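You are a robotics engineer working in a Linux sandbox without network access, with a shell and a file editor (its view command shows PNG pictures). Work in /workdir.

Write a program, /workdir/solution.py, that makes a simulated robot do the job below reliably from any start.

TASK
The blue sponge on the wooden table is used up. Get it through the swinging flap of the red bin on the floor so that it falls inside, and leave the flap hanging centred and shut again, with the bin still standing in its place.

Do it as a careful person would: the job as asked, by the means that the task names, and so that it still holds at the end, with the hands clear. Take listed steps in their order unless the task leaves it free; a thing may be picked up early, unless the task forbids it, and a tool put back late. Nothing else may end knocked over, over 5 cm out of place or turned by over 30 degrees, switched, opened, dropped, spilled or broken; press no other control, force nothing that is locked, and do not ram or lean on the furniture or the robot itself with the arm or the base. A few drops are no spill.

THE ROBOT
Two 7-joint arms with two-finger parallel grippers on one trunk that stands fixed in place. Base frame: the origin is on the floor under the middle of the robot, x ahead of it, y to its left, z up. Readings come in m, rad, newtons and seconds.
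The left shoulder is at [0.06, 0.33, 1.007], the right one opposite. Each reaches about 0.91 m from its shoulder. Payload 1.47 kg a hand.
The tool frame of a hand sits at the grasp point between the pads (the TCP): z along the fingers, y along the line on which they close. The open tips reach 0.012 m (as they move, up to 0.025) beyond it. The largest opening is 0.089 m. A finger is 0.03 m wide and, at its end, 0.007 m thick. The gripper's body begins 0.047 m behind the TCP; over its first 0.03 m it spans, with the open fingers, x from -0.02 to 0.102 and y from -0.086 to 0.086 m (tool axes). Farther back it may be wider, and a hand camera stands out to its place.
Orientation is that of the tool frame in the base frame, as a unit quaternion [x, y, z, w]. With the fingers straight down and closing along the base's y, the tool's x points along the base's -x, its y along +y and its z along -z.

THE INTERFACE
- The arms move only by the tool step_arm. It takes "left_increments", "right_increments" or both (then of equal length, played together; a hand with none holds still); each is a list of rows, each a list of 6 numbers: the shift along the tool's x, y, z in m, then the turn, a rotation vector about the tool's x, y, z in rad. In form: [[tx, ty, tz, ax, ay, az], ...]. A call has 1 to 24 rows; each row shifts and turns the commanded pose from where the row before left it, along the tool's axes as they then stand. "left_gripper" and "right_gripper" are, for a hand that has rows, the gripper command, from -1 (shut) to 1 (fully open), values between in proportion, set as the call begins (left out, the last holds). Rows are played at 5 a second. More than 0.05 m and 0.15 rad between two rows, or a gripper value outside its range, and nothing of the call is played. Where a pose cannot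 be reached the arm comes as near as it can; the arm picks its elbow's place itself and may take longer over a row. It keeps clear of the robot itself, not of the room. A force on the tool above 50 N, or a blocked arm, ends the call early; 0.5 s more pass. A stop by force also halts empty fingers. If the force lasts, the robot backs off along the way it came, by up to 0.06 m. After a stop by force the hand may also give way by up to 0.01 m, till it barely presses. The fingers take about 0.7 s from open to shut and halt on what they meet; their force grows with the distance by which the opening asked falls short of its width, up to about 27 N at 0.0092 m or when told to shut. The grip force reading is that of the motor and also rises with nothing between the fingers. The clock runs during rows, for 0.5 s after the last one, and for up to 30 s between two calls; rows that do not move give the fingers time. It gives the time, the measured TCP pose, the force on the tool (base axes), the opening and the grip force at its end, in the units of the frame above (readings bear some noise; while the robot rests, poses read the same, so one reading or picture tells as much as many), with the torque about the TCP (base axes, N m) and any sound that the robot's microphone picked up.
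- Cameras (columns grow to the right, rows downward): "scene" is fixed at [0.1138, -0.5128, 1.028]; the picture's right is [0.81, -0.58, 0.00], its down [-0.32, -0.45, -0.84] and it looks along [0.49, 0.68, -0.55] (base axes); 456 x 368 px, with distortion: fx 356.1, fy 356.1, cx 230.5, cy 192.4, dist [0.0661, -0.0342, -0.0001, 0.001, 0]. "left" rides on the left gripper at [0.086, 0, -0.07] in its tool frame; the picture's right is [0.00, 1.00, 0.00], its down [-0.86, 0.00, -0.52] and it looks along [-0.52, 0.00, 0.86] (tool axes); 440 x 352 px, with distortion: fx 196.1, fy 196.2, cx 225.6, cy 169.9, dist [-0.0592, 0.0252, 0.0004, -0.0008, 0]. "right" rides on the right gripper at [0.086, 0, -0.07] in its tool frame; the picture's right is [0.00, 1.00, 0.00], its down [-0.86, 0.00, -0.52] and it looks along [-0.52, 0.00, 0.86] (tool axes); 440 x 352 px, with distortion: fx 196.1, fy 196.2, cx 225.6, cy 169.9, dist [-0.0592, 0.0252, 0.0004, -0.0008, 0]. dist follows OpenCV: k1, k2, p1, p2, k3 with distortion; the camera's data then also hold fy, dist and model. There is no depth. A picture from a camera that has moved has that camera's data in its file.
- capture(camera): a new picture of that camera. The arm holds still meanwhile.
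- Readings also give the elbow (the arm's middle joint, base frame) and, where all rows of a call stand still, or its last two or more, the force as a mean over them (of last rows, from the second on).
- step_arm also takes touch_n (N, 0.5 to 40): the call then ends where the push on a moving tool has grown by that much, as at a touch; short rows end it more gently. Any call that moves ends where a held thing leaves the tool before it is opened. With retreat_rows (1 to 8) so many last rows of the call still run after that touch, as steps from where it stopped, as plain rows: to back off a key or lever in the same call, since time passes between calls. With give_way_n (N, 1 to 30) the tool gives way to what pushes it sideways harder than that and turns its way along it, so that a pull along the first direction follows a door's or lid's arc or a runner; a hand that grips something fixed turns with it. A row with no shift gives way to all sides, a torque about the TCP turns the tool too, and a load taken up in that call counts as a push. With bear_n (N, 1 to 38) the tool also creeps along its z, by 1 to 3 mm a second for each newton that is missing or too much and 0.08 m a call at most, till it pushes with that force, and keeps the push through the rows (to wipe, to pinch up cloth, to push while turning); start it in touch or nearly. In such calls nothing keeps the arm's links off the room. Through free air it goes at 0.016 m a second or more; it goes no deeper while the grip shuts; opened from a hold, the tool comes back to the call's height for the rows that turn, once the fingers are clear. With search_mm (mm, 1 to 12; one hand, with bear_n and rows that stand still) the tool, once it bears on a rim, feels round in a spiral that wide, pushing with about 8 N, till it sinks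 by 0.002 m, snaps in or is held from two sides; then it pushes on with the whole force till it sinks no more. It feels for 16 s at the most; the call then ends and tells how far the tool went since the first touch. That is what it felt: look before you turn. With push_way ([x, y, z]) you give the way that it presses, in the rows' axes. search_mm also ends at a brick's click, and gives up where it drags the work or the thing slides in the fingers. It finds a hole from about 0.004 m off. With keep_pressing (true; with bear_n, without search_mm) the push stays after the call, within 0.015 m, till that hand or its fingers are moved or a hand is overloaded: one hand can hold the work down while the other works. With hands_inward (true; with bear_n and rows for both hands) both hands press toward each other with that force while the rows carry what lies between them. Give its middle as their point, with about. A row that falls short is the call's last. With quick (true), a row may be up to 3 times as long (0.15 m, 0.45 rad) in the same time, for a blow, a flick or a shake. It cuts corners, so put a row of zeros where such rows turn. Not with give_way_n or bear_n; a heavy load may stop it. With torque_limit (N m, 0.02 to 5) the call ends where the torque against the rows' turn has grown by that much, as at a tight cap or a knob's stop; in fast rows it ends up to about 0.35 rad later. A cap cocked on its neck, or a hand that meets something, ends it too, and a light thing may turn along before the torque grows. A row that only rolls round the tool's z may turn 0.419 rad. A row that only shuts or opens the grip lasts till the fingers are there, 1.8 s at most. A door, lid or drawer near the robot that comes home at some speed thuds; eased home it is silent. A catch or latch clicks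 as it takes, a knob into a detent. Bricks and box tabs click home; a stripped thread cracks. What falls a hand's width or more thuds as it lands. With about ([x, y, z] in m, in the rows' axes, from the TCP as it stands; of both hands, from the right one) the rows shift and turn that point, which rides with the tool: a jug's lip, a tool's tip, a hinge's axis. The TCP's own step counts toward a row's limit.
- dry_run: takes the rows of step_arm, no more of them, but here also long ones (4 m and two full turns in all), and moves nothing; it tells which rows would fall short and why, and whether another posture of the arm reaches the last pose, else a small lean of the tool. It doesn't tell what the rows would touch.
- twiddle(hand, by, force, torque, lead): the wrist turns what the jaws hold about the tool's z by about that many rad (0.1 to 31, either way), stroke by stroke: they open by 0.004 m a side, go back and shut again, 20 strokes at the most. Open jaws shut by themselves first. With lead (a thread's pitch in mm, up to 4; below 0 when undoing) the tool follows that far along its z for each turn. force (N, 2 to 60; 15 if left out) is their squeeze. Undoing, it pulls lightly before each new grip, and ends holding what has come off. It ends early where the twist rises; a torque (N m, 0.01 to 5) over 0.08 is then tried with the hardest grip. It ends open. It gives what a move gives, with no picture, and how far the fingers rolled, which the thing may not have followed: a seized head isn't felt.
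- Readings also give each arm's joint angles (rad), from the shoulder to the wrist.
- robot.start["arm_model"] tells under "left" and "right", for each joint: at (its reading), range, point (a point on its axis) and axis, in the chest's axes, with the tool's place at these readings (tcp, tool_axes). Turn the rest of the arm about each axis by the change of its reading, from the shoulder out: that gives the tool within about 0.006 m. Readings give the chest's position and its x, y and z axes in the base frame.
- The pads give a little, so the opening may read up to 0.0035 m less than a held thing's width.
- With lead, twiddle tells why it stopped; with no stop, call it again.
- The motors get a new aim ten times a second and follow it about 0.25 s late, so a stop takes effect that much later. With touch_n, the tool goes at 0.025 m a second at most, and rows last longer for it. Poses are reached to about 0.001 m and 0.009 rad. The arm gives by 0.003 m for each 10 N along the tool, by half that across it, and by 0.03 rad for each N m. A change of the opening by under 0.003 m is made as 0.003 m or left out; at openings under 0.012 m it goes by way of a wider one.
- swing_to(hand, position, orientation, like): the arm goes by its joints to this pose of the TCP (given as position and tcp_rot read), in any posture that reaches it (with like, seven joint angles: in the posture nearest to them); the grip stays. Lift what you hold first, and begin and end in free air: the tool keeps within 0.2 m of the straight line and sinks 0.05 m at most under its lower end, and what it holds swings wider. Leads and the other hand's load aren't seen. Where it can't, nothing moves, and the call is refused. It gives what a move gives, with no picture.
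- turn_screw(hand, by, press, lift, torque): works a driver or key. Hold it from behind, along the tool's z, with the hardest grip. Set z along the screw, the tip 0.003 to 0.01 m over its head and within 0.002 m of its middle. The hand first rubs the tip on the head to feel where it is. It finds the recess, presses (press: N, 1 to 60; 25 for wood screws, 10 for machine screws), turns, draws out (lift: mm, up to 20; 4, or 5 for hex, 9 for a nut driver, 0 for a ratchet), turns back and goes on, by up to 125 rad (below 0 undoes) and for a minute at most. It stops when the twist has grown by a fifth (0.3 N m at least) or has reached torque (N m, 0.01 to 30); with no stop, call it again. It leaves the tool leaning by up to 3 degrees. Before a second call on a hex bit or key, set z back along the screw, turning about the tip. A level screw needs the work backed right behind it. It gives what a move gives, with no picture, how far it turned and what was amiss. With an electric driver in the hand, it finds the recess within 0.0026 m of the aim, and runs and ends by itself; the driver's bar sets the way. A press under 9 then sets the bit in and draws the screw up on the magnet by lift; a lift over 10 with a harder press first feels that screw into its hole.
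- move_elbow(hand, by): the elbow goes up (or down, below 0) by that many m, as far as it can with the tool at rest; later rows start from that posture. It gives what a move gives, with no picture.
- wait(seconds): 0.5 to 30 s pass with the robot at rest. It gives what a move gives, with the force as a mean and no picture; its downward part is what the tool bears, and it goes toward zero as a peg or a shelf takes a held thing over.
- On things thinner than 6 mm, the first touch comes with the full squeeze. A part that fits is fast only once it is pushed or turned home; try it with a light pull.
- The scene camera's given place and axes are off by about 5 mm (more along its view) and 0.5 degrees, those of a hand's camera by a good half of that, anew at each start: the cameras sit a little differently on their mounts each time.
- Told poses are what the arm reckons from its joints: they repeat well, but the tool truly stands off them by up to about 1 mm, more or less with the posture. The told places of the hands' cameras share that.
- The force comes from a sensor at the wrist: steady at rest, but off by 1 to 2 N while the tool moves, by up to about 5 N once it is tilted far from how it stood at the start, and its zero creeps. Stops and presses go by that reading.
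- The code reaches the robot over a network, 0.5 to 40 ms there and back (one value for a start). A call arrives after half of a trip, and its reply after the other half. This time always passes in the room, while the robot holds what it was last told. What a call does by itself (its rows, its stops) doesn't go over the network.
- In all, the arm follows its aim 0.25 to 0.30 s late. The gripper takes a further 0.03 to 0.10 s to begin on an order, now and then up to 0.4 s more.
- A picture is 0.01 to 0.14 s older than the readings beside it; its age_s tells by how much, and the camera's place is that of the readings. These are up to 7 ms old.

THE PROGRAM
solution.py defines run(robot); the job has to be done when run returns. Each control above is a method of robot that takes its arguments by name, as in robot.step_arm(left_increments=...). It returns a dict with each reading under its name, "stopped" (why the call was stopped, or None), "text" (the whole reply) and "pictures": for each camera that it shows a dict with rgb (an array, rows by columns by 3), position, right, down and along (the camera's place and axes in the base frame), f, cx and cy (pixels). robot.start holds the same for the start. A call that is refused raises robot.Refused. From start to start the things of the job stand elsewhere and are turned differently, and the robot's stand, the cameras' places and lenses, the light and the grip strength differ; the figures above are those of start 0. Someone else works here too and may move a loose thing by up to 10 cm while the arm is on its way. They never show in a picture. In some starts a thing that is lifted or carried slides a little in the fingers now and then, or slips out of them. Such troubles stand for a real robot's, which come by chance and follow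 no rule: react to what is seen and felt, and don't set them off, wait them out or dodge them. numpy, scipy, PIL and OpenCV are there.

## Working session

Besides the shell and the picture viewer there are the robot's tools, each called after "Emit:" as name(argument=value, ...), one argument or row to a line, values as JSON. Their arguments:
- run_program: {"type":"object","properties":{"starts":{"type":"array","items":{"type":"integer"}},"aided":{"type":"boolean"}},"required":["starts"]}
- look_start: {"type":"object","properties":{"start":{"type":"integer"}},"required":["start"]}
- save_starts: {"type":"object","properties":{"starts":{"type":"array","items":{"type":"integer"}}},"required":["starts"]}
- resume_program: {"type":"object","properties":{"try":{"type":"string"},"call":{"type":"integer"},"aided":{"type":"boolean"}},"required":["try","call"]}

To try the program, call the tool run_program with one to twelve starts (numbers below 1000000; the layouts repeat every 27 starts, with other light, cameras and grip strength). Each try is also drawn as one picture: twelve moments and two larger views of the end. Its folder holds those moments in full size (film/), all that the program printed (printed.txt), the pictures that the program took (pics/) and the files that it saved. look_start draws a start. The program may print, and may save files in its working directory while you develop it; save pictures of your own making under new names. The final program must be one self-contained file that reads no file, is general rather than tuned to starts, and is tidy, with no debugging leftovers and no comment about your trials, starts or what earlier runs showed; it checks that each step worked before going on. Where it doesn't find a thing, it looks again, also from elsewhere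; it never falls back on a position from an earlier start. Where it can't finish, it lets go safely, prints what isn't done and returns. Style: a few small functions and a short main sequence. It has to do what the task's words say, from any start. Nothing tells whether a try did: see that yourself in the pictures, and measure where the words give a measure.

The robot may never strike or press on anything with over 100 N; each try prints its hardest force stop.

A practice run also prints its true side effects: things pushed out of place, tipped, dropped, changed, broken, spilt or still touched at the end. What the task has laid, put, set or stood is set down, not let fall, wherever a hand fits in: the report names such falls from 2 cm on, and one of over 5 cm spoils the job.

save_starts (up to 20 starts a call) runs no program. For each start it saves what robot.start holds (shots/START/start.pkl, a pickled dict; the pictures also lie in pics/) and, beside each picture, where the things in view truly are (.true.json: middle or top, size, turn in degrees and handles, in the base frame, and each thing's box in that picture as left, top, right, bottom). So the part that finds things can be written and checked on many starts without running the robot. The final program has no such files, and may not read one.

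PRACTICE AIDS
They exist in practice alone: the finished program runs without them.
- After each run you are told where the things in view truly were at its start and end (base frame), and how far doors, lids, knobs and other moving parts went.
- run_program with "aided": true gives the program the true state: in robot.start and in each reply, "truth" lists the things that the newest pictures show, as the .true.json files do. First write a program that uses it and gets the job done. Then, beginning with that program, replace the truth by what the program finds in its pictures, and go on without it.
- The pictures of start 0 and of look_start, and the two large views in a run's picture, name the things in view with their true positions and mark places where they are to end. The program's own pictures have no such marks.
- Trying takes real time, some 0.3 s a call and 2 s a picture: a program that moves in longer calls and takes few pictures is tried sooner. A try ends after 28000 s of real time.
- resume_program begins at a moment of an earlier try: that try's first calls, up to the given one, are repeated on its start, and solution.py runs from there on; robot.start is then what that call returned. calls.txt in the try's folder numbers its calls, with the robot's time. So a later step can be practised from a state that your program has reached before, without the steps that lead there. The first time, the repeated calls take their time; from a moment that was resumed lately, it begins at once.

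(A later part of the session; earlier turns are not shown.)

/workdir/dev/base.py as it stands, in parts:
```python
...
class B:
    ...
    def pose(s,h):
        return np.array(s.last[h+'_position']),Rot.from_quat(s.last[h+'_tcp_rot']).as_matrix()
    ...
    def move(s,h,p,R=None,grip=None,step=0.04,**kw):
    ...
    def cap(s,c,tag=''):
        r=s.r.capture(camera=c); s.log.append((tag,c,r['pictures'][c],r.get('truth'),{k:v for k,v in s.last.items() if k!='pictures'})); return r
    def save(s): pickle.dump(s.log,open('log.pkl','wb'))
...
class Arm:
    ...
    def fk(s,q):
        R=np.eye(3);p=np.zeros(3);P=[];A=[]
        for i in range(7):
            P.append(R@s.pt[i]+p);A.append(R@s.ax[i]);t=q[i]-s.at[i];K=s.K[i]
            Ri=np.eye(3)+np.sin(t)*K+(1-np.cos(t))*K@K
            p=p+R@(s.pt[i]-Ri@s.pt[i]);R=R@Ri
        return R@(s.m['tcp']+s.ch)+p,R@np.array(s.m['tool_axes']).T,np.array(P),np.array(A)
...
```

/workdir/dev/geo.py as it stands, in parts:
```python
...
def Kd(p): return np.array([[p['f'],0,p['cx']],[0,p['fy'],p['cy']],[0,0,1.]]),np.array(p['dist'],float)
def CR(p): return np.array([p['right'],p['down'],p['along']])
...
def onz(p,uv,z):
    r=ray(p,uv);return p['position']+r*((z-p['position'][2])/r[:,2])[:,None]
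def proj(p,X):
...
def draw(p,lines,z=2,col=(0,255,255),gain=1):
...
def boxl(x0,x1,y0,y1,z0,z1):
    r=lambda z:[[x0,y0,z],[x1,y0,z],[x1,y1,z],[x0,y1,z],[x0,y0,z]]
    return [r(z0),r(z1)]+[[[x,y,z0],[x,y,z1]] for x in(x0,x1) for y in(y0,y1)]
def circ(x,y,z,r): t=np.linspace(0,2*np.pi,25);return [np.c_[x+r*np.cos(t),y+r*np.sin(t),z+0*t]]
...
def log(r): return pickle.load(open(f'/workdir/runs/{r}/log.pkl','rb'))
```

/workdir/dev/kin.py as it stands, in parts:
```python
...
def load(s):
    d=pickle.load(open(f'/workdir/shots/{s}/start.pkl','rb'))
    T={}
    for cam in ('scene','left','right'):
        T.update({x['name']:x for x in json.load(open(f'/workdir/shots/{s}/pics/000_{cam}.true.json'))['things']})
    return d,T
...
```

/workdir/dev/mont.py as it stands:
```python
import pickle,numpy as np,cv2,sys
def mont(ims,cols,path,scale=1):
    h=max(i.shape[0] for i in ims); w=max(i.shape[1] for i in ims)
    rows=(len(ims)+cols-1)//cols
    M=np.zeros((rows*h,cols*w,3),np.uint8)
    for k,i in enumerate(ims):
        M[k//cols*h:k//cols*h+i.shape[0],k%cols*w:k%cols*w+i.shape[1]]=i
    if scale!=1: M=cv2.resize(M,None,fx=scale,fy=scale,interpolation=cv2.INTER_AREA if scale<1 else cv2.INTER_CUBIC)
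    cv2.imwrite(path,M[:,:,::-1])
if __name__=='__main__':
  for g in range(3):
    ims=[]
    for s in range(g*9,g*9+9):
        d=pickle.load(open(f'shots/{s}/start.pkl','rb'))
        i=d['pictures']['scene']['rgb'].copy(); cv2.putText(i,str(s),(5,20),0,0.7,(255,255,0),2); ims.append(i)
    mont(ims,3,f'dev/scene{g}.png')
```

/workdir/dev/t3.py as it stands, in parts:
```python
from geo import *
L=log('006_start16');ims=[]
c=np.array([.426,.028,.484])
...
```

View /workdir/dev/v.png

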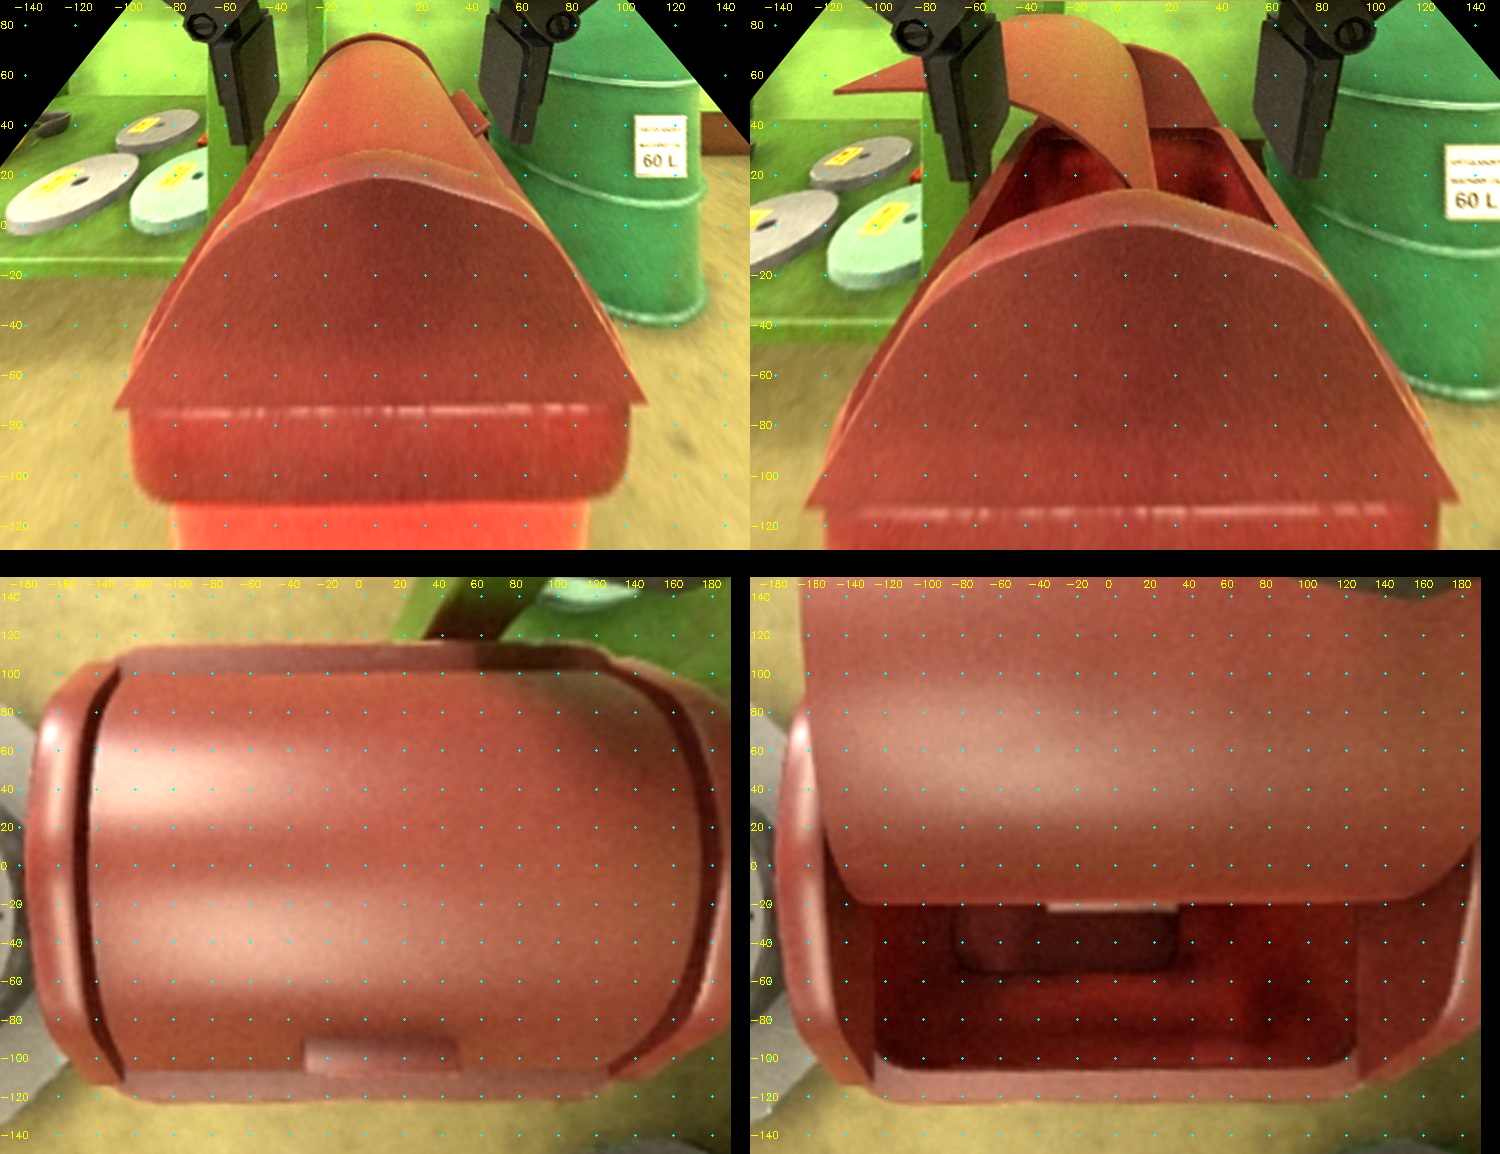

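```bash
cd /workdir/dev; cat > fit.py <<'E'
from geo import *
from scipy.optimize import least_squares
from scipy.ndimage import map_coordinates
class View:
    def __init__(s,p):
        s.K,D=Kd(p); s.rgb=cv2.undistort(p['rgb'],s.K,D).astype(np.float32); s.C=CR(p); s.o=np.array(p['position'])
    def proj(s,X,e=np.zeros(6)):
        c=((X-s.o)@s.C.T-e[:3])@Rot.from_rotvec(e[3:]).as_matrix()
        c=c@s.K.T; return c[...,:2]/np.maximum(c[...,2:],1e-3)
def outline(v,parts,e,gap=3):
    V=np.vstack(parts);P=v.proj(V,e);Z=(V-v.o)@v.C[2];off=np.cumsum([0]+[len(p) for p in parts])
    H=[o+cv2.convexHull(P[o:o+len(p)].astype(np.float32),returnPoints=False)[:,0] for o,p in zip(off,parts)]
    A=np.concatenate(H);Bn=np.concatenate([np.roll(h,-1) for h in H])
    n=np.clip(np.linalg.norm(P[A]-P[Bn],axis=1)//gap,1,300).astype(int)
    t=np.concatenate([(np.arange(k)+.5)/k for k in n]);A=np.repeat(A,n);Bn=np.repeat(Bn,n)
    t=t*Z[A]/(t*Z[A]+(1-t)*Z[Bn])
    d=P[Bn]-P[A];N=np.c_[d[:,1],-d[:,0]]/np.maximum(np.linalg.norm(d,axis=1),1e-9)[:,None]
    p=v.proj(V[A]*(1-t[:,None])+V[Bn]*t[:,None],e)
    h,w=v.rgb.shape[:2];ok=(p[:,0]>3)&(p[:,0]<w-4)&(p[:,1]>3)&(p[:,1]<h-4)
    for hh in H:
        dd=np.roll(P[hh],-1,0)-P[hh];NN=np.c_[dd[:,1],-dd[:,0]]
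        ok&=((p+.3*N)@NN.T-(P[hh]*NN).sum(1)).max(1)>0
    return A[ok],Bn[ok],t[ok],p[ok],N[ok]
def edges(ch,p,N,reach,thr):
    s=np.arange(-reach-1,reach+1.1,.5);q=p[:,None]+s[None,:,None]*N[:,None]
    pr=map_coordinates(ch,[q[...,1],q[...,0]],order=1,mode='nearest')
    g=pr[:,:-4]-pr[:,4:];s=s[2:-2]
    k=np.clip(g.argmax(1),1,len(s)-2);i=np.arange(len(p));a,b,c=g[i,k-1],g[i,k],g[i,k+1]
    ok=(b>thr)&(b>=a)&(b>=c)
    return p+N*(s[k]+.25*(a-c)/np.minimum(a-2*b+c,-1e-6))[:,None],ok
def rrect(a,b,r,z,n=5):
    t=np.linspace(0,np.pi/2,n);q=np.c_[a-r+r*np.cos(t),b-r+r*np.sin(t)]
    return np.array([[x*i,y*j,z] for i in(1,-1) for j in(1,-1) for x,y in q])
E
cat > t4.py <<'E'
from fit import *
L=log('006_start16')[:12]+log('004_start0')[:4]
P0=dict(b0u=.115,b0v=.085,b0r=.025,b1u=.14,b1v=.11,b1r=.03,s0u=.152,s0v=.122,s0z=.385,s1u=.152,s1v=.12,s1z=.417,sr=.03,
  au0=.13,au1=.152,aut=.15,av=.117,az=.417,atop=.497,a4=0,a6=0,fu=.125,fv=.105,ftop=.009,fedge=-.065,f4=0,f6=0)
keys=list(P0)
def prof(v,top,bot,k4,k6,n=25):
    s=np.linspace(-1,1,n);return s*v,top+(bot-top)*(s**2+k4*(s**4-s**2)+k6*(s**6-s**2))
def parts(P,th):
    body=np.vstack([rrect(P['b0u'],P['b0v'],P['b0r'],0),rrect(P['b1u'],P['b1v'],P['b1r'],.39)])
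    sk=np.vstack([rrect(P['s0u'],P['s0v'],P['sr'],P['s0z']),rrect(P['s1u'],P['s1v'],P['sr'],P['s1z'])])
    v,w=prof(P['av'],P['atop'],P['az'],P['a4'],P['a6']);f=(w-P['az'])/(P['atop']-P['az'])
    ar=np.vstack([np.c_[v*0+P['au0'],v,w],np.c_[P['au1']+(P['aut']-P['au1'])*f,v,w]])
    v,w=prof(P['fv'],P['ftop'],P['fedge'],P['f4'],P['f6'])
    fl=np.vstack([np.c_[v*0+u,v,w] for u in(P['fu'],-P['fu'])])@Rot.from_rotvec([th,0,0]).as_matrix().T+[0,0,.484]
    return [body,sk,ar,ar*[-1,1,1],fl]
V=[View(l[2]) for l in L];TH=[np.radians([t['now'] for t in l[3] if 'flap' in t['name']][0]) for l in L]
def world(x,k):
    P=dict(zip(keys,x));g=int(k>=12);e=x[len(keys)+6*g:len(keys)+6*g+6]
    c,yaw=(([.426,.028,0],0),([.532,.026,0],np.radians(175.3)+x[-1]))[g]
    R=Rot.from_rotvec([0,0,yaw]).as_matrix()
    return [p@R.T+c for p in parts(P,TH[k])],e
x0=np.r_[list(P0.values()),np.zeros(13)];x=x0.copy()
sig=np.r_[[1. if k[1] in'46' else .02 for k in keys],[.003]*3,[.005]*3,[.003]*3,[.005]*3,.01]
CH=[cv2.GaussianBlur(v.rgb[...,0]-v.rgb[...,1],(0,0),.6) for v in V]
for reach in (8,6,4,3,2,2):
    D=[]
    for k,v in enumerate(V):
        pa,e=world(x,k);A,B,t,p,N=outline(v,pa,e);m,ok=edges(CH[k],p,N,reach,6);D.append((A[ok],B[ok],t[ok,None],m[ok],N[ok]))
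    def res(x):
        r=[]
        for k,(A,B,t,m,N) in enumerate(D):
            pa,e=world(x,k);W=np.vstack(pa);r.append(((V[k].proj(W[A]*(1-t)+W[B]*t,e)-m)*N).sum(1))
        return np.concatenate(r+[(x-x0)/sig*.5])
    o=least_squares(res,x,loss='cauchy',f_scale=reach/5,x_scale=sig,max_nfev=8);x=o.x;print(reach,len(o.fun),np.median(np.abs(o.fun)))
print({k:round(float(a),4) for k,a in zip(keys,x)},x[len(keys):])
pickle.dump(dict(zip(keys,x)),open('binP.pkl','wb'))
ims=[]
for k in (0,2,3,5,6,8,9,11):
    pa,e=world(x,k);A,B,t,p,N=outline(V[k],pa,e)
    im=cv2.resize(np.clip(V[k].rgb*1.3,0,255).astype(np.uint8),None,fx=1.5,fy=1.5,interpolation=cv2.INTER_CUBIC)
    for q in p: im[int((q[1]+.5)*1.5),int((q[0]+.5)*1.5)]=(0,255,255)
    for q in V[k].proj(pa[4],e):
        if 0<q[0]<439 and 0<q[1]<351: cv2.circle(im,(int((q[0]+.5)*1.5),int((q[1]+.5)*1.5)),1,(255,255,0),-1)
    ims.append(im[20:480,150:590])
mont(ims,4,'v.png')
E
python3 t4.py
```

```text
8 2723 0.7157987932768626
6 2862 0.2967218418865343
4 2829 0.2651670373321823
3 2864 0.26284421179194817
2 2817 0.2257697632787346
2 2829 0.2275213785442738
{'b0u': 0.1287, 'b0v': 0.0991, 'b0r': 0.0381, 'b1u': 0.1524, 'b1v': 0.1237, 'b1r': 0.0438, 's0u': 0.1601, 's0v': 0.1297, 's0z': 0.3637, 's1u': 0.1609, 's1v': 0.13, 's1z': 0.3932, 'sr': 0.044, 'au0': 0.1384, 'au1': 0.1545, 'aut': 0.1554, 'av': 0.1184, 'az': 0.3954, 'atop': 0.494, 'a4': 1.3003, 'a6': -0.6022, 'fu': 0.13, 'fv': 0.1091, 'ftop': 0.0046, 'fedge': -0.076, 'f4': 0.958, 'f6': -0.4826} [ 0.0035 -0.0032 -0.0043 -0.0022 -0.0028  0.0051  0.0022  0.0002 -0.0023 -0.0034  0.0027 -0.0015 -0.0001]
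```

View /workdir/dev/v.png

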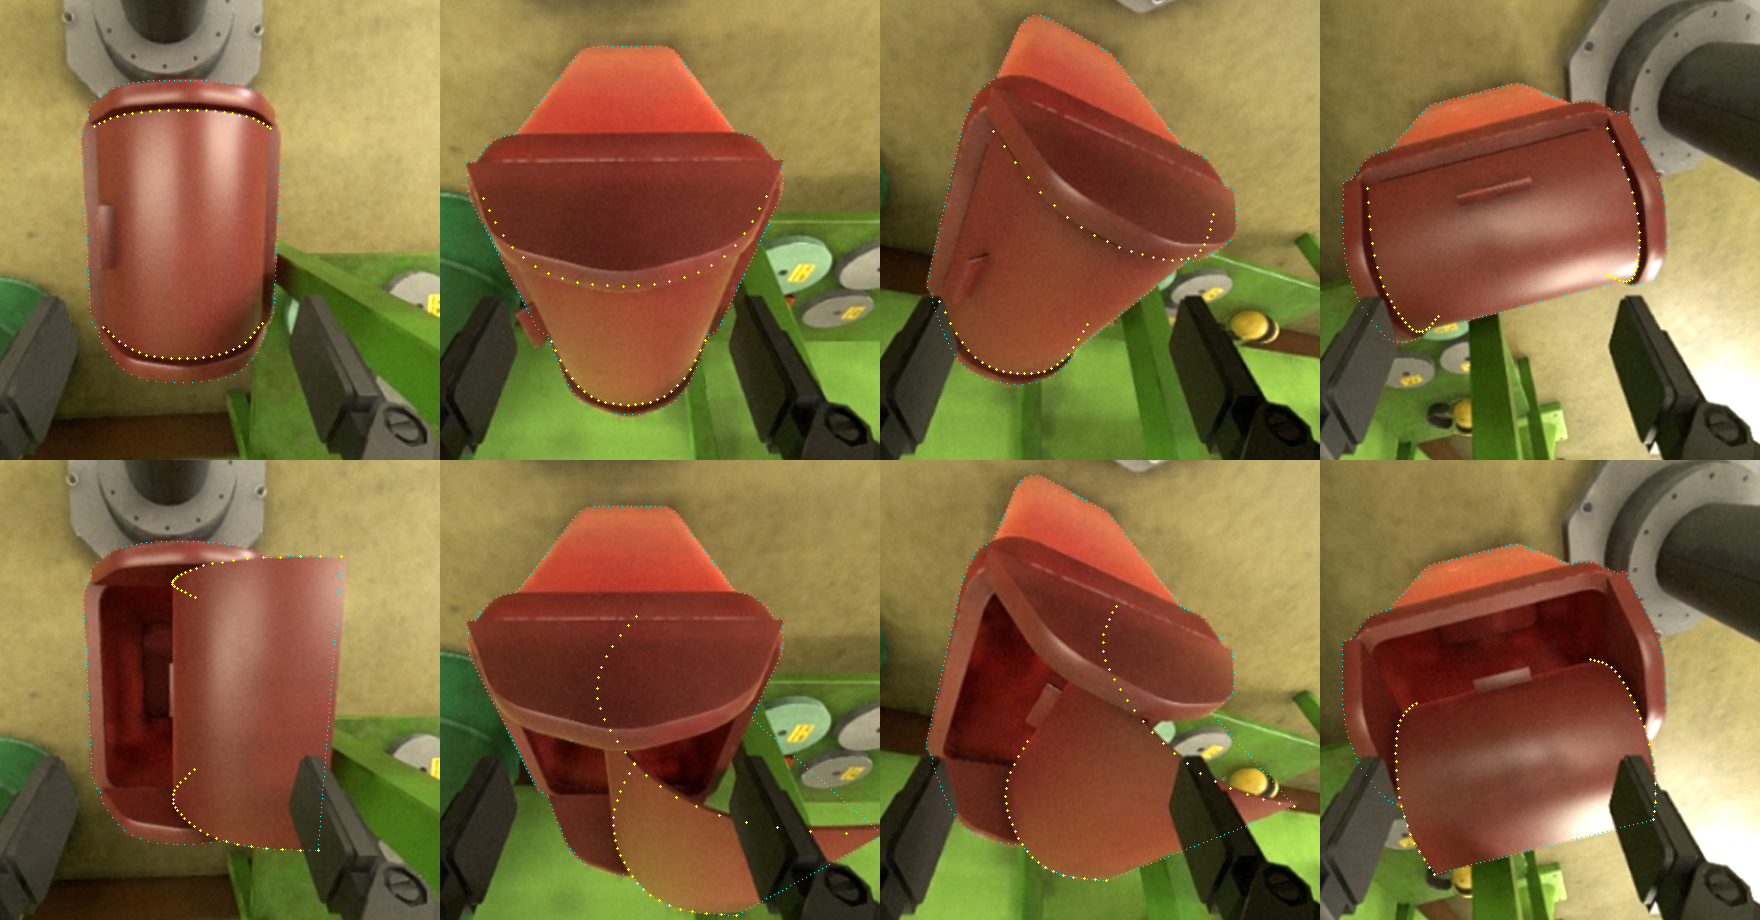

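```bash
cd /workdir/dev; cat > t5.py <<'E'
from fit import *
L=log('006_start16');o=np.array([.05,-.05,0])
P=[l[2] for l in L]
print('corner',onz(P[14],[[378,109],[233,275]],.82)-o,onz(P[15],[[252,186]],.82)-o)
print('pump',tri([(P[12],[240,208]),(P[13],[222,218]),(P[16],[349,88])]))
print('bung',tri([(P[12],[233,155]),(P[13],[228,158]),(P[14],[28,107]),(P[16],[341,36])]))
print('hose top',tri([(P[12],[190,257]),(P[13],[195,257]),(P[16],[317,128])]))
print('hose end',tri([(P[12],[139,143]),(P[13],[129,80]),(P[16],[266,59])]))
print('hose bend',tri([(P[12],[119,218]),(P[13],[54,160]),(P[16],[269,121])]))
print('wall',onz(P[13],[[100,137],[330,131]],0)-o)
W=boxl(.40,1.0,.19,1.19,.78,.82)+boxl(.425,.47,.215,.26,0,.78)+boxl(.93,.975,.215,.26,0,.78)+boxl(.43,.97,.22,1.2,.73,.78)+circ(.725,-.4,.62,.19)+circ(.725,-.4,0,.19)+[[[1.02,-1,0],[1.02,1,0]]]+boxl(-.05,.15,-.45,.45,.69,.74)
ims=[draw(P[k],[np.array(l)+o for l in W],1.25,gain=1.2) for k in (13,14,15)]
for s in (7,25,11):
    d,T=load(s);sp=T['sponge'];c=np.array(sp['corners']);e=c[1]-c[0];R=Rot.from_rotvec([0,0,np.arctan2(e[1],e[0])]).as_matrix()
    ims.append(draw(sc(s),[(np.array(l)-[.6,.32,.838])@R.T+sp['centre'] for l in W[:-6]]+W[-6:],1.2,gain=1.3))
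mont(ims,3,'v.png')
E
python3 t5.py
```

```text
corner [[0.394  0.1886 0.82  ]
 [0.9489 0.1845 0.82  ]] [[0.3804 0.1795 0.82  ]]
pump (array([ 0.7653, -0.4549,  0.7946]), [np.float64(0.9), np.float64(1.2), np.float64(1.4)])
bung (array([ 0.7494, -0.4515,  0.5999]), [np.float64(1.4), np.float64(0.9), np.float64(3.7), np.float64(1.8)])
hose top (array([ 0.6374, -0.478 ,  0.9394]), [np.float64(10.4), np.float64(4.1), np.float64(5.4)])
hose end (array([ 0.5283, -0.7191,  0.5146]), [np.float64(0.8), np.float64(0.5), np.float64(0.5)])
hose bend (array([ 0.5375, -0.7145,  0.826 ]), [np.float64(4.0), np.float64(4.8), np.float64(0.9)])
wall [[ 1.0182 -1.3509  0.    ]
 [ 1.0082  0.1778  0.    ]]
```

View /workdir/dev/v.png

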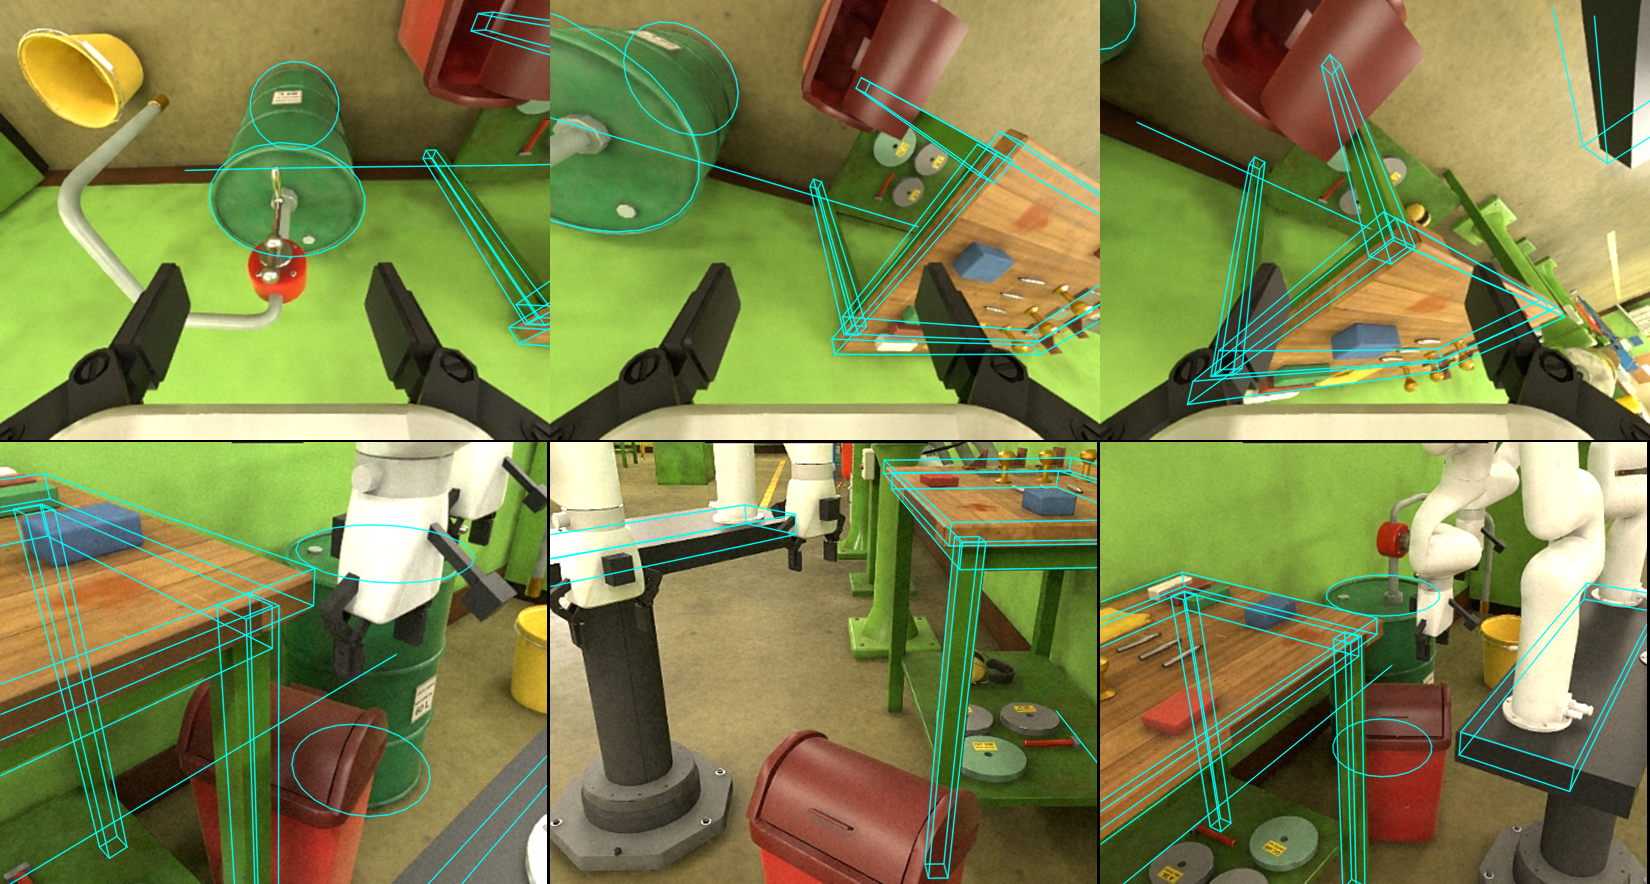

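```bash
cd /workdir/dev; cat > p0_head.py <<'E'
"""Put the used blue sponge into the red swing-top bin and centre its flap again.

The flap has a friction hinge, so an empty hand pushes it open, the sponge is let
go in the gap, and the flap's raised half is pushed back until it hangs centred.
"""
from itertools import product

import cv2
import numpy as np
from scipy.ndimage import map_coordinates
from scipy.optimize import least_squares
from scipy.spatial.transform import Rotation

HANDS = ("left", "right")
UP = np.array([0.0, 0.0, 1.0])
OPEN = 0.089
TABLE_Z = 0.82
PIVOT_Z = 0.484
SPONGE = np.array([0.097, 0.062, 0.035])
FLAP_STOP = np.radians(62)


class GiveUp(Exception):
    """A step could not be done."""


# ---------------------------------------------------------------- shapes

def unit(v):
    return v / np.linalg.norm(v, axis=-1, keepdims=True)


def turn(axis, angle):
    return Rotation.from_rotvec(np.multiply.outer(angle, axis)).as_matrix()


def to_base(points, place):
    """Points of a thing that stands at place = (x, y, yaw, ...), in the base frame."""
    return points @ turn(UP, place[2]).T + [place[0], place[1], 0]


def to_local(points, place):
    return (points - [place[0], place[1], 0]) @ turn(UP, place[2])


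def corners(low, high):
    return np.array(list(product(*zip(low, high))), float)


def dome(v):
    """Height of the shut flap over its pivot, at v to the side of it."""
    s = (v / 0.109) ** 2
    return 0.0046 - 0.0806 * s * (0.525 + 0.958 * s - 0.483 * s * s)


def swung(points, angle):
    """Points of the flap (along, across, over the pivot) in the bin's frame."""
    return points @ turn([1, 0, 0], angle).T + PIVOT_Z * UP

E
cat > p2_plan.py <<'E'

# ---------------------------------------------------------------- planning

# Boxes (low corner, high corner, rounding in plan) from the table's near corner:
# x runs toward the wall, y along the table's front.
FURNITURE = [
    ((0, 0, 0.775), (0.56, 1.0, TABLE_Z), 0),        # table top
    ((0.025, 0.025, 0.72), (0.535, 1.0, 0.78), 0),   # apron
    ((0.02, 0.02, 0), (0.075, 0.075, 0.78), 0),      # front leg
    ((0.485, 0.02, 0), (0.54, 0.075, 0.78), 0),      # back leg
    ((0.05, 0.45, 0.8), (0.56, 1.0, 0.92), 0),       # tools on the table
    ((0.60, -2, 0), (1, 2, 3), 0),                   # wall
    ((0.35, -0.59, 0), (0.35, -0.59, 0.62), 0.2),    # drum
    ((0.14, -0.65, 0.6), (0.39, -0.52, 0.97), 0),    # pump and crank
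    ((0.05, -0.9, 0.5), (0.3, -0.65, 0.97), 0),      # hose
]
ROBOT_STAND = [((-0.2, -0.48, 0.67), (0.17, 0.48, 0.75), 0), ((0, 0, 0), (0, 0, 0.7), 0.09)]
BIN_WALLS = [((-0.16, 0.11, 0), (0.16, 0.13, 0.408), 0),
             ((0.136, -0.13, 0), (0.16, 0.13, 0.408), 0)]
FINGERTIP = np.array([(x, y * half, z) for x in (-0.015, 0, 0.015) for y in (-1, 0, 1)
                      for half, z in ((0.007, 0), (0.013, -0.012))])
TIP_REACH = 0.025
UPPER_ARM, FOREARM, WRIST_BACK, WRIST_ASIDE = 0.2977, 0.3512, 0.247, 0.076
AMPLE = 0.03


def hand_balls(opening):
    """The hand as balls (x, y, z, radius) in the tool frame, the fingertips first."""
    y, spread = opening / 2, opening / OPEN
    z = TIP_REACH - 0.013 * spread ** 2
    half = [(-0.009, y + 0.004, z - 0.006, 0.006), (0.009, y + 0.004, z - 0.006, 0.006),
            (-0.007, y + 0.006, z - 0.02, 0.009), (0.007, y + 0.006, z - 0.02, 0.009),
            (0, y + 0.011, z - 0.043, 0.014),
            (0, 0.047 + 0.028 * spread, -0.048 - 0.022 * spread, 0.013),
            (0, 0.033, -0.068, 0.027), (0, 0.025, -0.105, 0.035), (0, 0.02, -0.137, 0.038)]
    middle = [(0, 0, -0.068, 0.027), (0, 0, -0.17, 0.042), (0, -0.05, -0.165, 0.018),
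              (-0.04, 0, -0.1, 0.028), (0.09, 0, -0.08, 0.026), (0.06, 0, -0.11, 0.014),
              (0, 0, -0.215, 0.045), (0, 0, -0.26, 0.05)]
    return np.array([(a, b * s, c, r) for a, b, c, r in half for s in (1, -1)] + middle)


def box_distance(points, boxes):
    nearest = np.inf
    for low, high, rounding in boxes:
        q = np.maximum(low - points, points - high)
        flat = np.hypot(np.maximum(q[..., 0], 0), np.maximum(q[..., 1], 0)) - rounding
        gap = np.hypot(np.maximum(flat, 0), np.maximum(q[..., 2], 0))
        nearest = np.minimum(nearest, gap)
    return nearest


def lid_distances(points, place, angle):
    """Distances to the bin's fixed parts and to its flap, both domes taken as arcs."""
    local = to_local(points, place)
    u, v, w = np.abs(local[..., 0]), local[..., 1], local[..., 2] - PIVOT_Z
    arch = np.hypot(np.maximum(np.hypot(v, w + 0.11) - 0.121, 0),
                    np.maximum(np.abs(u - 0.147) - 0.011, 0))
    frame = np.minimum(arch, box_distance(np.abs(local), BIN_WALLS))
    cos, sin = np.cos(angle), np.sin(angle)
    v, w = np.abs(v * cos + w * sin), w * cos - v * sin + 0.109
    shell = np.where(np.arctan2(v, w) < 1.28, np.hypot(v, w) - 0.113,
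                     np.hypot(v - 0.109, w - 0.033))
    return frame, np.hypot(shell, np.maximum(u - 0.13, 0))


def arm_posture(shoulder, p, R):
    """The elbow-up posture with the whole arm in one plane with the tool's axis.

    Gives balls for the arm's links and a margin (m) to the end of its reach and joints.
    """
    z, out = R[..., 2], p - shoulder
    across = unit(np.cross(out, z))
    aside = np.cross(z, across)
    wrist = p - WRIST_BACK * z - WRIST_ASIDE * aside
    span = np.linalg.norm(wrist - shoulder, axis=-1)
    line = unit(wrist - shoulder)
    cos = np.clip((span ** 2 + UPPER_ARM ** 2 - FOREARM ** 2) / (2 * span * UPPER_ARM), -1, 1)
    raised = np.cross(line, across)
    elbow = shoulder + UPPER_ARM * (cos[..., None] * line + np.sqrt(1 - cos ** 2)[..., None] * raised)
    roll = np.arccos(np.clip((aside * R[..., 0]).sum(-1), -1, 1))
    upright = (across * unit(np.cross(UP, out))).sum(-1)
    margin = np.min([2 * (UPPER_ARM + FOREARM - 0.002 - span), span - 0.25,
                     0.1 * (2.85 - roll), 0.1 * (upright - 0.55)], axis=0)
    centres = [wrist + s * 0.035 * across for s in (1, -1)]
    centres += [elbow + t * (wrist - elbow) for t in (0, 0.2, 0.4, 0.6, 0.8)]
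    centres += [(shoulder + elbow) / 2]
    return np.stack(centres, -2), np.array([0.055, 0.055, 0.08] + [0.07] * 5), margin


class Room:
    """What is known of the room, and how much of it the arms' moves leave free."""

    def __init__(self, shoulders, table, bin_place):
        self.shoulders, self.table = shoulders, table
        self.bin, self.flap = bin_place[:3], bin_place[3]

    def margin(self, hand, p, R, opening=0.0, flap=None, touching=None):
        """Room to spare (m) at these poses; below zero the pose won't do."""
        p, R = np.broadcast_arrays(p[..., None], R)
        p = p[..., 0]
        links, link_radii, margin = arm_posture(self.shoulders[hand], p, R)
        balls = hand_balls(opening)
        hand_centres = p[..., None, :] + balls[:, :3] @ np.swapaxes(R, -1, -2)
        centres = np.concatenate([hand_centres, links], -2)
        radii = np.r_[balls[:, 3], link_radii]
        furniture = box_distance(to_local(centres, self.table), FURNITURE) - radii - 0.012
        stand = box_distance(centres, ROBOT_STAND) - radii - 0.01
        angle = np.asarray(self.flap if flap is None else flap)[..., None]
        frame, shell = (2 * (d - radii - 0.004) for d in lid_distances(centres, self.bin, angle))
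        if touching:
            {"flap": shell, "table": furniture}[touching][..., :8] = AMPLE
        nearest = np.min([furniture, stand, frame, shell], axis=0).min(-1)
        return np.minimum(np.minimum(margin, nearest), AMPLE)

    def tool_turns(self, hand, target, pitches, leans, rolls):
        """Tool orientations pointing down and away from the shoulder, in degrees."""
        out = target - self.shoulders[hand]
        angles = [(np.degrees(np.arctan2(out[1], out[0])), 90 + pitch, lean, roll + 180)
                  for pitch, lean, roll in product(pitches, leans, rolls)]
        angles = np.radians(angles)
        return Rotation.from_euler("ZYX", angles[:, :3]).as_matrix() @ turn(UP, angles[:, 3])


def stroke(room, R, along, across, angles):
    """TCP path on which the shut fingertips follow one spot of the flap through angles.

    The path begins and ends off the flap. Also gives the lever that the tips have.
    """
    slope = (dome(across + 0.001) - dome(across - 0.001)) / 0.002
    frames = turn(UP, room.bin[2]) @ turn([1, 0, 0], angles)
    normal, tangent = frames @ unit(np.array([0, -slope, 1])), frames @ unit(np.array([0, 1, slope]))
    spot = to_base(swung(np.array([along, across, dome(across)]), angles[0]), room.bin)
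    spot = np.append(room.bin[:2], PIVOT_Z) + frames @ [along, across, dome(across)]
    tips = FINGERTIP @ np.swapaxes(R, -1, -2)
    aside = tips @ tangent.T
    height = tips @ normal.T + aside ** 2 / 0.2
    lever = np.abs(across + np.take_along_axis(aside, height.argmin(1)[:, None], 1)).min((1, 2))
    p = spot - height.min(1)[..., None] * normal - TIP_REACH * R[:, None, :, 2]
    back = unit(UP - R[:, :, 2])
    ends = [p[:, i] + 0.015 * normal[i] + d * back for i, d in ((0, 0.06), (0, 0), (-1, 0), (-1, 0.08))]
    return np.concatenate([np.stack(ends[:2], 1), p, np.stack(ends[2:], 1)], 1), lever


def plan_push(room, start, end):
    """The best way to turn the flap from start to end: (score, hand, R, along, across)."""
    angles = np.linspace(start, end, 4)
    flap = np.r_[start, start, angles, end, end]
    best = (-np.inf,)
    for hand in HANDS:
        R = room.tool_turns(hand, np.append(room.bin[:2], PIVOT_Z), (50, 57, 66, 78),
                            (-14, 0, 14), range(-135, 136, 45))
        for along, across in product((-0.108, -0.07, 0, 0.07, 0.108), (0.03, 0.04, 0.05, 0.065)):
            across *= np.sign(start - end)
            path, lever = stroke(room, R, along, across, angles)
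            margin = room.margin(hand, path, R[:, None], flap=flap, touching="flap").min(1)
            score = np.where(margin > 0, margin + 0.5 * np.minimum(lever, 0.055), margin)
            i = score.argmax()
            if score[i] > best[0]:
                best = (score[i], hand, R[i], along, across, margin[i], lever[i])
    return best


def plan_drop(room, hand, held, angle):
    """The best pose to let go of a sponge with these corners (tool frame): (score, p, R)."""
    side = -np.sign(angle)
    v = np.linspace(0, 0.109, 20) * side
    near = (side * swung(np.c_[0 * v, v, dome(v)], angle)[:, 1]).max() + 0.002
    far = 0.11
    R = room.tool_turns(hand, np.append(room.bin[:2], PIVOT_Z), (52, 58, 65, 72, 80, 90),
                        (-20, -10, 0, 10, 20), range(-150, 151, 10))
    body = held @ np.swapaxes(turn(UP, -room.bin[2]) @ R, -1, -2)
    low, high = body.min(1), body.max(1)
    play = (far - near - (high - low)[:, 1]) / 2
    R, low, high, play = (a[play > min(0.002, play.max() - 0.002)] for a in (R, low, high, play))
    best = (-np.inf,)
    for along, bottom in product((-0.06, -0.03, 0, 0.03, 0.06), (0.38, 0.4, 0.42, 0.44, 0.46, 0.49)):
        p = np.array([along, side * (near + far) / 2, bottom]) - (low + high) / 2
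        p[:, 2] = bottom - low[:, 2]
        p = to_base(p, room.bin)
        path = p[:, None] + np.outer((0, 0.05, 0.1), UP)
        margin = room.margin(hand, path, R[:, None], OPEN, flap=angle).min(1)
        ends = 0.13 - abs(along) - (high - low)[:, 0] / 2
        score = np.minimum(margin, 0.02) + 2 * np.minimum(play, ends / 2) + 0.3 * (0.5 - bottom)
        score = np.where(margin > 0, score, margin)
        i = score.argmax()
        if score[i] > best[0]:
            best = (score[i], p[i], R[i], margin[i], play[i], along, bottom)
    return best

E
cat > tp.py <<'E'
import time,sys
from kin import load
exec(open('p0_head.py').read()+open('p2_plan.py').read())
np.set_printoptions(precision=3,suppress=True,linewidth=200)
SH={'left':np.array([.06,.33,1.007]),'right':np.array([.06,-.33,1.007])}
def truth(s):
    d,T=load(s);sp=T['sponge'];c=np.array(sp['corners']);e=c[1]-c[0];y=np.arctan2(e[1],e[0]);y=np.round(y/(np.pi/4))*np.pi/4
    t=to_base(np.array([-.21,-.13,0]),[*sp['centre'][:2],y]);b=T['oily rag bin']
    return np.array([t[0],t[1],y]),np.array([*b['centre'][:2],np.radians(b['yaw']),0]),np.array([*sp['centre'][:2],y+np.pi/2])
def desc(R): return 'p%.0f'%np.degrees(np.arcsin(-R[2,2]))
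if __name__=='__main__':
  held=corners([-.0485,-.031,-.008],[.0485,.031,.027])
  for s in range(27):
    t,b,sp=truth(s);room=Room(SH,t,b);t0=time.time()
    for a in (1,-1):
        a=a*np.radians(59)
        o=plan_push(room,0,a);c=plan_push(room,a,0);d=plan_drop(room,'left',held,a)
        f=lambda o:'%s %s u%4.0f m%4.0f l%3.0f'%(o[1][0],desc(o[2]),o[3]*1e3,o[5]*1e3,o[6]*1e3)
        print('%2d %2d'%(s,np.sign(a)),'| open',f(o),'| shut',f(c),'| drop %s m%3.0f play%3.0f u%3.0f z%3.0f'%(desc(d[2]),d[3]*1e3,d[4]*1e3,d[5]*1e3,d[6]*1e3),'%.1f'%(time.time()-t0))
E
python3 tp.py
```

```text
 0  1 | open r p72 u -70 m  29 l 17 | shut l p72 u -70 m  30 l 63 | drop p70 m 30 play  9 u-30 z490 1.2
 0 -1 | open r p62 u -70 m  26 l 51 | shut r p57 u-108 m  30 l 56 | drop p70 m 30 play  9 u-30 z460 2.3
 1  1 | open r p57 u  70 m  30 l 19 | shut r p48 u 108 m  17 l 17 | drop p58 m 16 play  9 u 30 z420 1.2
 1 -1 | open r p50 u 108 m -42 l 20 | shut r p50 u   0 m  30 l 57 | drop p48 m-53 play  5 u 30 z490 2.4
 2  1 | open r p50 u   0 m  28 l 43 | shut r p50 u   0 m   1 l 24 | drop p58 m 17 play  7 u-60 z420 1.2
 2 -1 | open l p72 u-108 m -50 l 14 | shut r p62 u -70 m  30 l 55 | drop p53 m-29 play  4 u-60 z490 2.4
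 3  1 | open r p57 u   0 m  28 l 41 | shut r p78 u -70 m  30 l 56 | drop p70 m 30 play 10 u-30 z460 1.2
 3 -1 | open r p72 u   0 m  29 l 29 | shut l p72 u -70 m  30 l 60 | drop p58 m 20 play  6 u-30 z440 2.5
 4  1 | open r p72 u-108 m  20 l 17 | shut l p57 u -70 m  30 l 58 | drop p90 m 16 play 11 u-30 z490 1.1
 4 -1 | open r p57 u -70 m  30 l 54 | shut r p72 u -70 m  30 l 56 | drop p52 m 19 play 11 u  0 z460 2.2
 5  1 | open l p78 u -70 m  26 l 29 | shut l p57 u-108 m  30 l 58 | drop p65 m 17 play  8 u 60 z460 1.1
 5 -1 | open r p66 u -70 m  24 l 52 | shut r p72 u -70 m  30 l 57 | drop p57 m 21 play  9 u-60 z460 2.3
 6  1 | open l p50 u  70 m  30 l 50 | shut r p57 u   0 m  30 l 55 | drop p52 m 29 play  8 u 60 z420 1.2
 6 -1 | open r p72 u   0 m  21 l 18 | shut l p72 u   0 m  30 l 63 | drop p63 m 19 play  7 u 30 z490 2.5
 7  1 | open r p72 u   0 m  30 l 36 | shut r p57 u -70 m  30 l 58 | drop p63 m 19 play 12 u-30 z460 1.3
 7 -1 | open r p62 u   0 m  30 l 19 | shut l p72 u -70 m  30 l 59 | drop p63 m 10 play 12 u-30 z460 2.6
 8  1 | open r p62 u   0 m  24 l 31 | shut l p57 u  70 m  30 l 56 | drop p58 m 17 play 10 u 30 z460 1.3
 8 -1 | open r p62 u   0 m  30 l 36 | shut r p57 u   0 m  30 l 58 | drop p53 m 16 play 11 u 30 z460 2.6
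 9  1 | open r p62 u   0 m  29 l 38 | shut r p62 u   0 m  30 l 40 | drop p58 m 26 play 11 u  0 z460 1.3
 9 -1 | open r p78 u   0 m  18 l 18 | shut l p62 u  70 m  30 l 62 | drop p52 m  9 play  8 u 60 z490 2.6
10  1 | open r p62 u  70 m  30 l 38 | shut r p66 u -70 m  30 l 57 | drop p68 m 13 play 11 u-30 z460 1.3
10 -1 | open r p72 u -70 m  30 l 27 | shut l p72 u -70 m  30 l 57 | drop p52 m 17 play  8 u-60 z420 2.6
11  1 | open l p57 u   0 m  30 l 54 | shut l p54 u-108 m  30 l 55 | drop p52 m 26 play  7 u  0 z420 1.3
11 -1 | open r p72 u -70 m  30 l 26 | shut l p50 u   0 m  30 l 57 | drop p68 m 13 play 12 u-30 z460 2.5
12  1 | open r p72 u   0 m  30 l 26 | shut r p72 u   0 m  30 l 55 | drop p90 m 30 play 12 u-30 z490 1.3
12 -1 | open r p66 u  70 m  20 l 41 | shut r p66 u -70 m  30 l 57 | drop p70 m 17 play 12 u 30 z460 2.5
13  1 | open r p57 u   0 m  30 l 53 | shut r p78 u   0 m  30 l 56 | drop p57 m 21 play 10 u 30 z460 1.2
13 -1 | open r p72 u  70 m  22 l 15 | shut l p72 u -70 m  30 l 56 | drop p70 m 23 play  8 u 30 z490 2.4
14  1 | open r p72 u  70 m  30 l 30 | shut l p62 u -70 m  30 l 61 | drop p72 m 25 play  9 u-60 z490 1.3
14 -1 | open l p50 u   0 m  30 l 51 | shut r p57 u -70 m  30 l 58 | drop p51 m 24 play  8 u-60 z420 2.7
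15  1 | open r p72 u   0 m  30 l 36 | shut r p57 u-108 m  30 l 57 | drop p58 m 18 play  8 u 30 z420 1.3
15 -1 | open r p72 u   0 m  30 l 30 | shut l p72 u   0 m  30 l 61 | drop p70 m 15 play 10 u 30 z460 2.6
16  1 | open r p57 u  70 m  23 l 52 | shut r p66 u   0 m  30 l 51 | drop p68 m 26 play 10 u  0 z460 1.3
16 -1 | open l p72 u -70 m  23 l 35 | shut l p72 u   0 m  30 l 60 | drop p72 m 19 play  9 u-30 z460 2.5
17  1 | open r p48 u-108 m   6 l 19 | shut r p48 u-108 m -40 l 14 | drop p53 m 16 play  7 u-60 z460 1.1
17 -1 | open l p72 u-108 m -57 l 15 | shut r p50 u -70 m  30 l 57 | drop p58 m-50 play  6 u-60 z490 2.2
18  1 | open r p72 u  70 m  28 l 18 | shut l p57 u   0 m  30 l 57 | drop p76 m 27 play 12 u-30 z490 1.2
18 -1 | open r p62 u   0 m  29 l 36 | shut r p57 u   0 m  30 l 57 | drop p63 m 27 play 10 u-30 z460 2.4
19  1 | open r p62 u  70 m  30 l 20 | shut r p50 u  70 m  30 l 59 | drop p70 m 29 play  9 u 60 z490 1.2
19 -1 | open r p62 u  70 m  30 l 21 | shut r p54 u  70 m  30 l 56 | drop p53 m 16 play 11 u 60 z490 2.5
20  1 | open l p57 u -70 m  30 l 54 | shut l p72 u -70 m  30 l 56 | drop p58 m 17 play  7 u-30 z420 1.3
20 -1 | open r p62 u -70 m  22 l 55 | shut l p57 u -70 m  30 l 59 | drop p70 m 23 play  9 u-30 z460 2.6
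21  1 | open r p72 u   0 m  28 l 28 | shut r p72 u   0 m  30 l 35 | drop p76 m 24 play 12 u-30 z490 1.2
21 -1 | open r p72 u   0 m  17 l 18 | shut l p78 u -70 m  30 l 57 | drop p68 m 24 play 11 u-30 z490 2.4
22  1 | open r p57 u -70 m  30 l 51 | shut l p57 u -70 m  30 l 56 | drop p58 m 21 play  9 u-30 z440 1.2
22 -1 | open l p72 u   0 m  28 l 28 | shut l p57 u -70 m  30 l 67 | drop p58 m 22 play 11 u  0 z460 2.4
23  1 | open r p57 u   0 m  28 l 41 | shut l p66 u -70 m  30 l 55 | drop p63 m 19 play 12 u  0 z460 1.2
23 -1 | open l p50 u   0 m  25 l 52 | shut l p72 u -70 m  30 l 59 | drop p57 m 18 play  8 u-30 z420 2.4
24  1 | open l p72 u -70 m  20 l 17 | shut l p72 u -70 m  30 l 61 | drop p70 m 26 play 10 u-30 z460 1.2
24 -1 | open l p66 u -70 m  30 l 28 | shut l p72 u -70 m  30 l 58 | drop p52 m 19 play  8 u-60 z420 2.5
25  1 | open r p62 u -70 m  29 l 30 | shut l p50 u -70 m  30 l 66 | drop p58 m 20 play  8 u-60 z490 1.2
25 -1 | open l p54 u -70 m  23 l 44 | shut r p50 u -70 m  30 l 62 | drop p51 m 19 play  7 u-30 z420 2.3
26  1 | open r p50 u   0 m -29 l 15 | shut l p72 u -70 m -57 l 15 | drop p53 m 15 play  8 u  0 z460 1.3
26 -1 | open l p62 u   0 m -71 l 18 | shut r p50 u -70 m  30 l 65 | drop p58 m-62 play  7 u-60 z490 2.5
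```

```bash
cd /workdir; cat >> dev/base.py <<'E'
def U(v): return v/np.linalg.norm(v)
def planar(b,h,p,R):
    S=np.array([.06,.33 if h=='left' else -.33,1.007]);z=R[:,2];m=U(np.cross(p-S,z));x0=np.cross(z,m)
    W=p-.247*z-.076*x0;D=np.linalg.norm(W-S);l1,l2=.2977,.3512;w=U(W-S)
    be=np.arccos(np.clip((D*D-l1*l1-l2*l2)/2/l1/l2,-1,1));ga=np.arctan2(l2*np.sin(be),l1+l2*np.cos(be))
    g=Rot.from_rotvec(-m*(ga+.1773)).apply(w);E=S+l1*Rot.from_rotvec(-m*ga).apply(w)
    j1=np.arctan2(g[1],g[0]);j2=np.arccos(g[2])
    if g[:2]@w[:2]<0: j1=np.arctan2(-g[1],-g[0]);j2=-j2
    y=np.array([-np.sin(j1),np.cos(j1),0]);j3=np.arctan2(np.cross(y,m)@g,y@m);j4=be+.3995
    f=Rot.from_rotvec(m*j4).apply(g);j6=np.arctan2(np.cross(f,z)@m,f@z);j7=np.arctan2(np.cross(x0,R[:,0])@z,x0@R[:,0])
    k=-1 if h=='left' else 1
    return np.array([k*j1,j2,k*j3,j4,0,j6,k*j7]),E,W
def coneR(h,p,delta,psi,roll):
    S=np.array([.06,.33 if h=='left' else -.33,1.007]);d=U(np.array(p)-S);m=Rot.from_rotvec(d*np.radians(psi)).apply(U(np.cross([0,0,1],d)))
    z=Rot.from_rotvec(m*np.radians(delta)).apply(d)
    return np.column_stack([np.cross(z,m),-m,z])@Rot.from_rotvec([0,0,np.radians(roll)]).as_matrix()
def cmp(b,h,tag=''):
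    p,R=b.pose(h);q,E,W=planar(b,h,p,R);qr=np.array(b.last[h+'_joint angles']);P=Arm(b.r,h).fk(qr)[2]
    print(tag,'plan',np.round(q,2),'real',np.round(qr,2),'dE %.3f dW %.3f'%(np.linalg.norm(P[3]-E),np.linalg.norm(P[4]-W)))
E
cat > dev/e4.py <<'E'
def run(robot):
    b=B(robot)
    for h in ('left','right'):
        p,R=b.pose(h); b.move(h,[p[0],p[1],1.08],grip=-1); cmp(b,h,'lift')
    def sw(h,p,R):
        b.last=b.r.swing_to(hand=h,position=list(map(float,p)),orientation=list(Rot.from_matrix(R).as_quat()),like=list(planar(b,h,np.array(p),R)[0])); cmp(b,h,'swing')
    p=[.35,-.55,1.1];sw('right',p,coneR('right',p,70,0,0))
    p=[.5,.1,1.05];sw('left',p,coneR('left',p,60,0,0))
    b.last=robot.wait(seconds=2);cmp(b,'left','wait')
    for p,d,ps,r in (([.55,.05,.95],55,0,0),([.55,.05,.95],55,30,0),([.6,0,.85],45,60,0),([.62,0,.75],40,80,0),([.64,.02,.65],35,80,0),([.66,.05,.58],35,80,90),([.66,.05,.58],28,60,90),([.62,0,.75],40,60,90),([.55,0,.95],55,0,130),([.55,0,.95],55,0,0),([.55,0,.95],55,0,-130),([.55,0,.95],55,0,0)):
        b.move('left',p,coneR('left',p,d,ps,r));cmp(b,'left',str((d,ps,r)));b.last=robot.wait(seconds=.5);b.cap('scene')
    cmp(b,'left','wait')
    p=[.3,.55,1.1];b.move('left',p,coneR('left',p,70,0,0));cmp(b,'left')
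    for p,d,ps,r in (([.5,-.2,1.05],60,0,0),([.6,-.05,.8],40,0,0),([.65,-.02,.6],22,0,90),([.65,-.02,.6],22,30,90),([.5,-.05,.7],45,-30,-90),([.45,-.05,.6],45,0,-90)):
        b.move('right',p,coneR('right',p,d,ps,r));cmp(b,'right',str((d,ps,r)));b.last=robot.wait(seconds=.5);b.cap('scene')
    b.save()
E
cat dev/base.py dev/e4.py > solution.py
```

```text
(no output)
```

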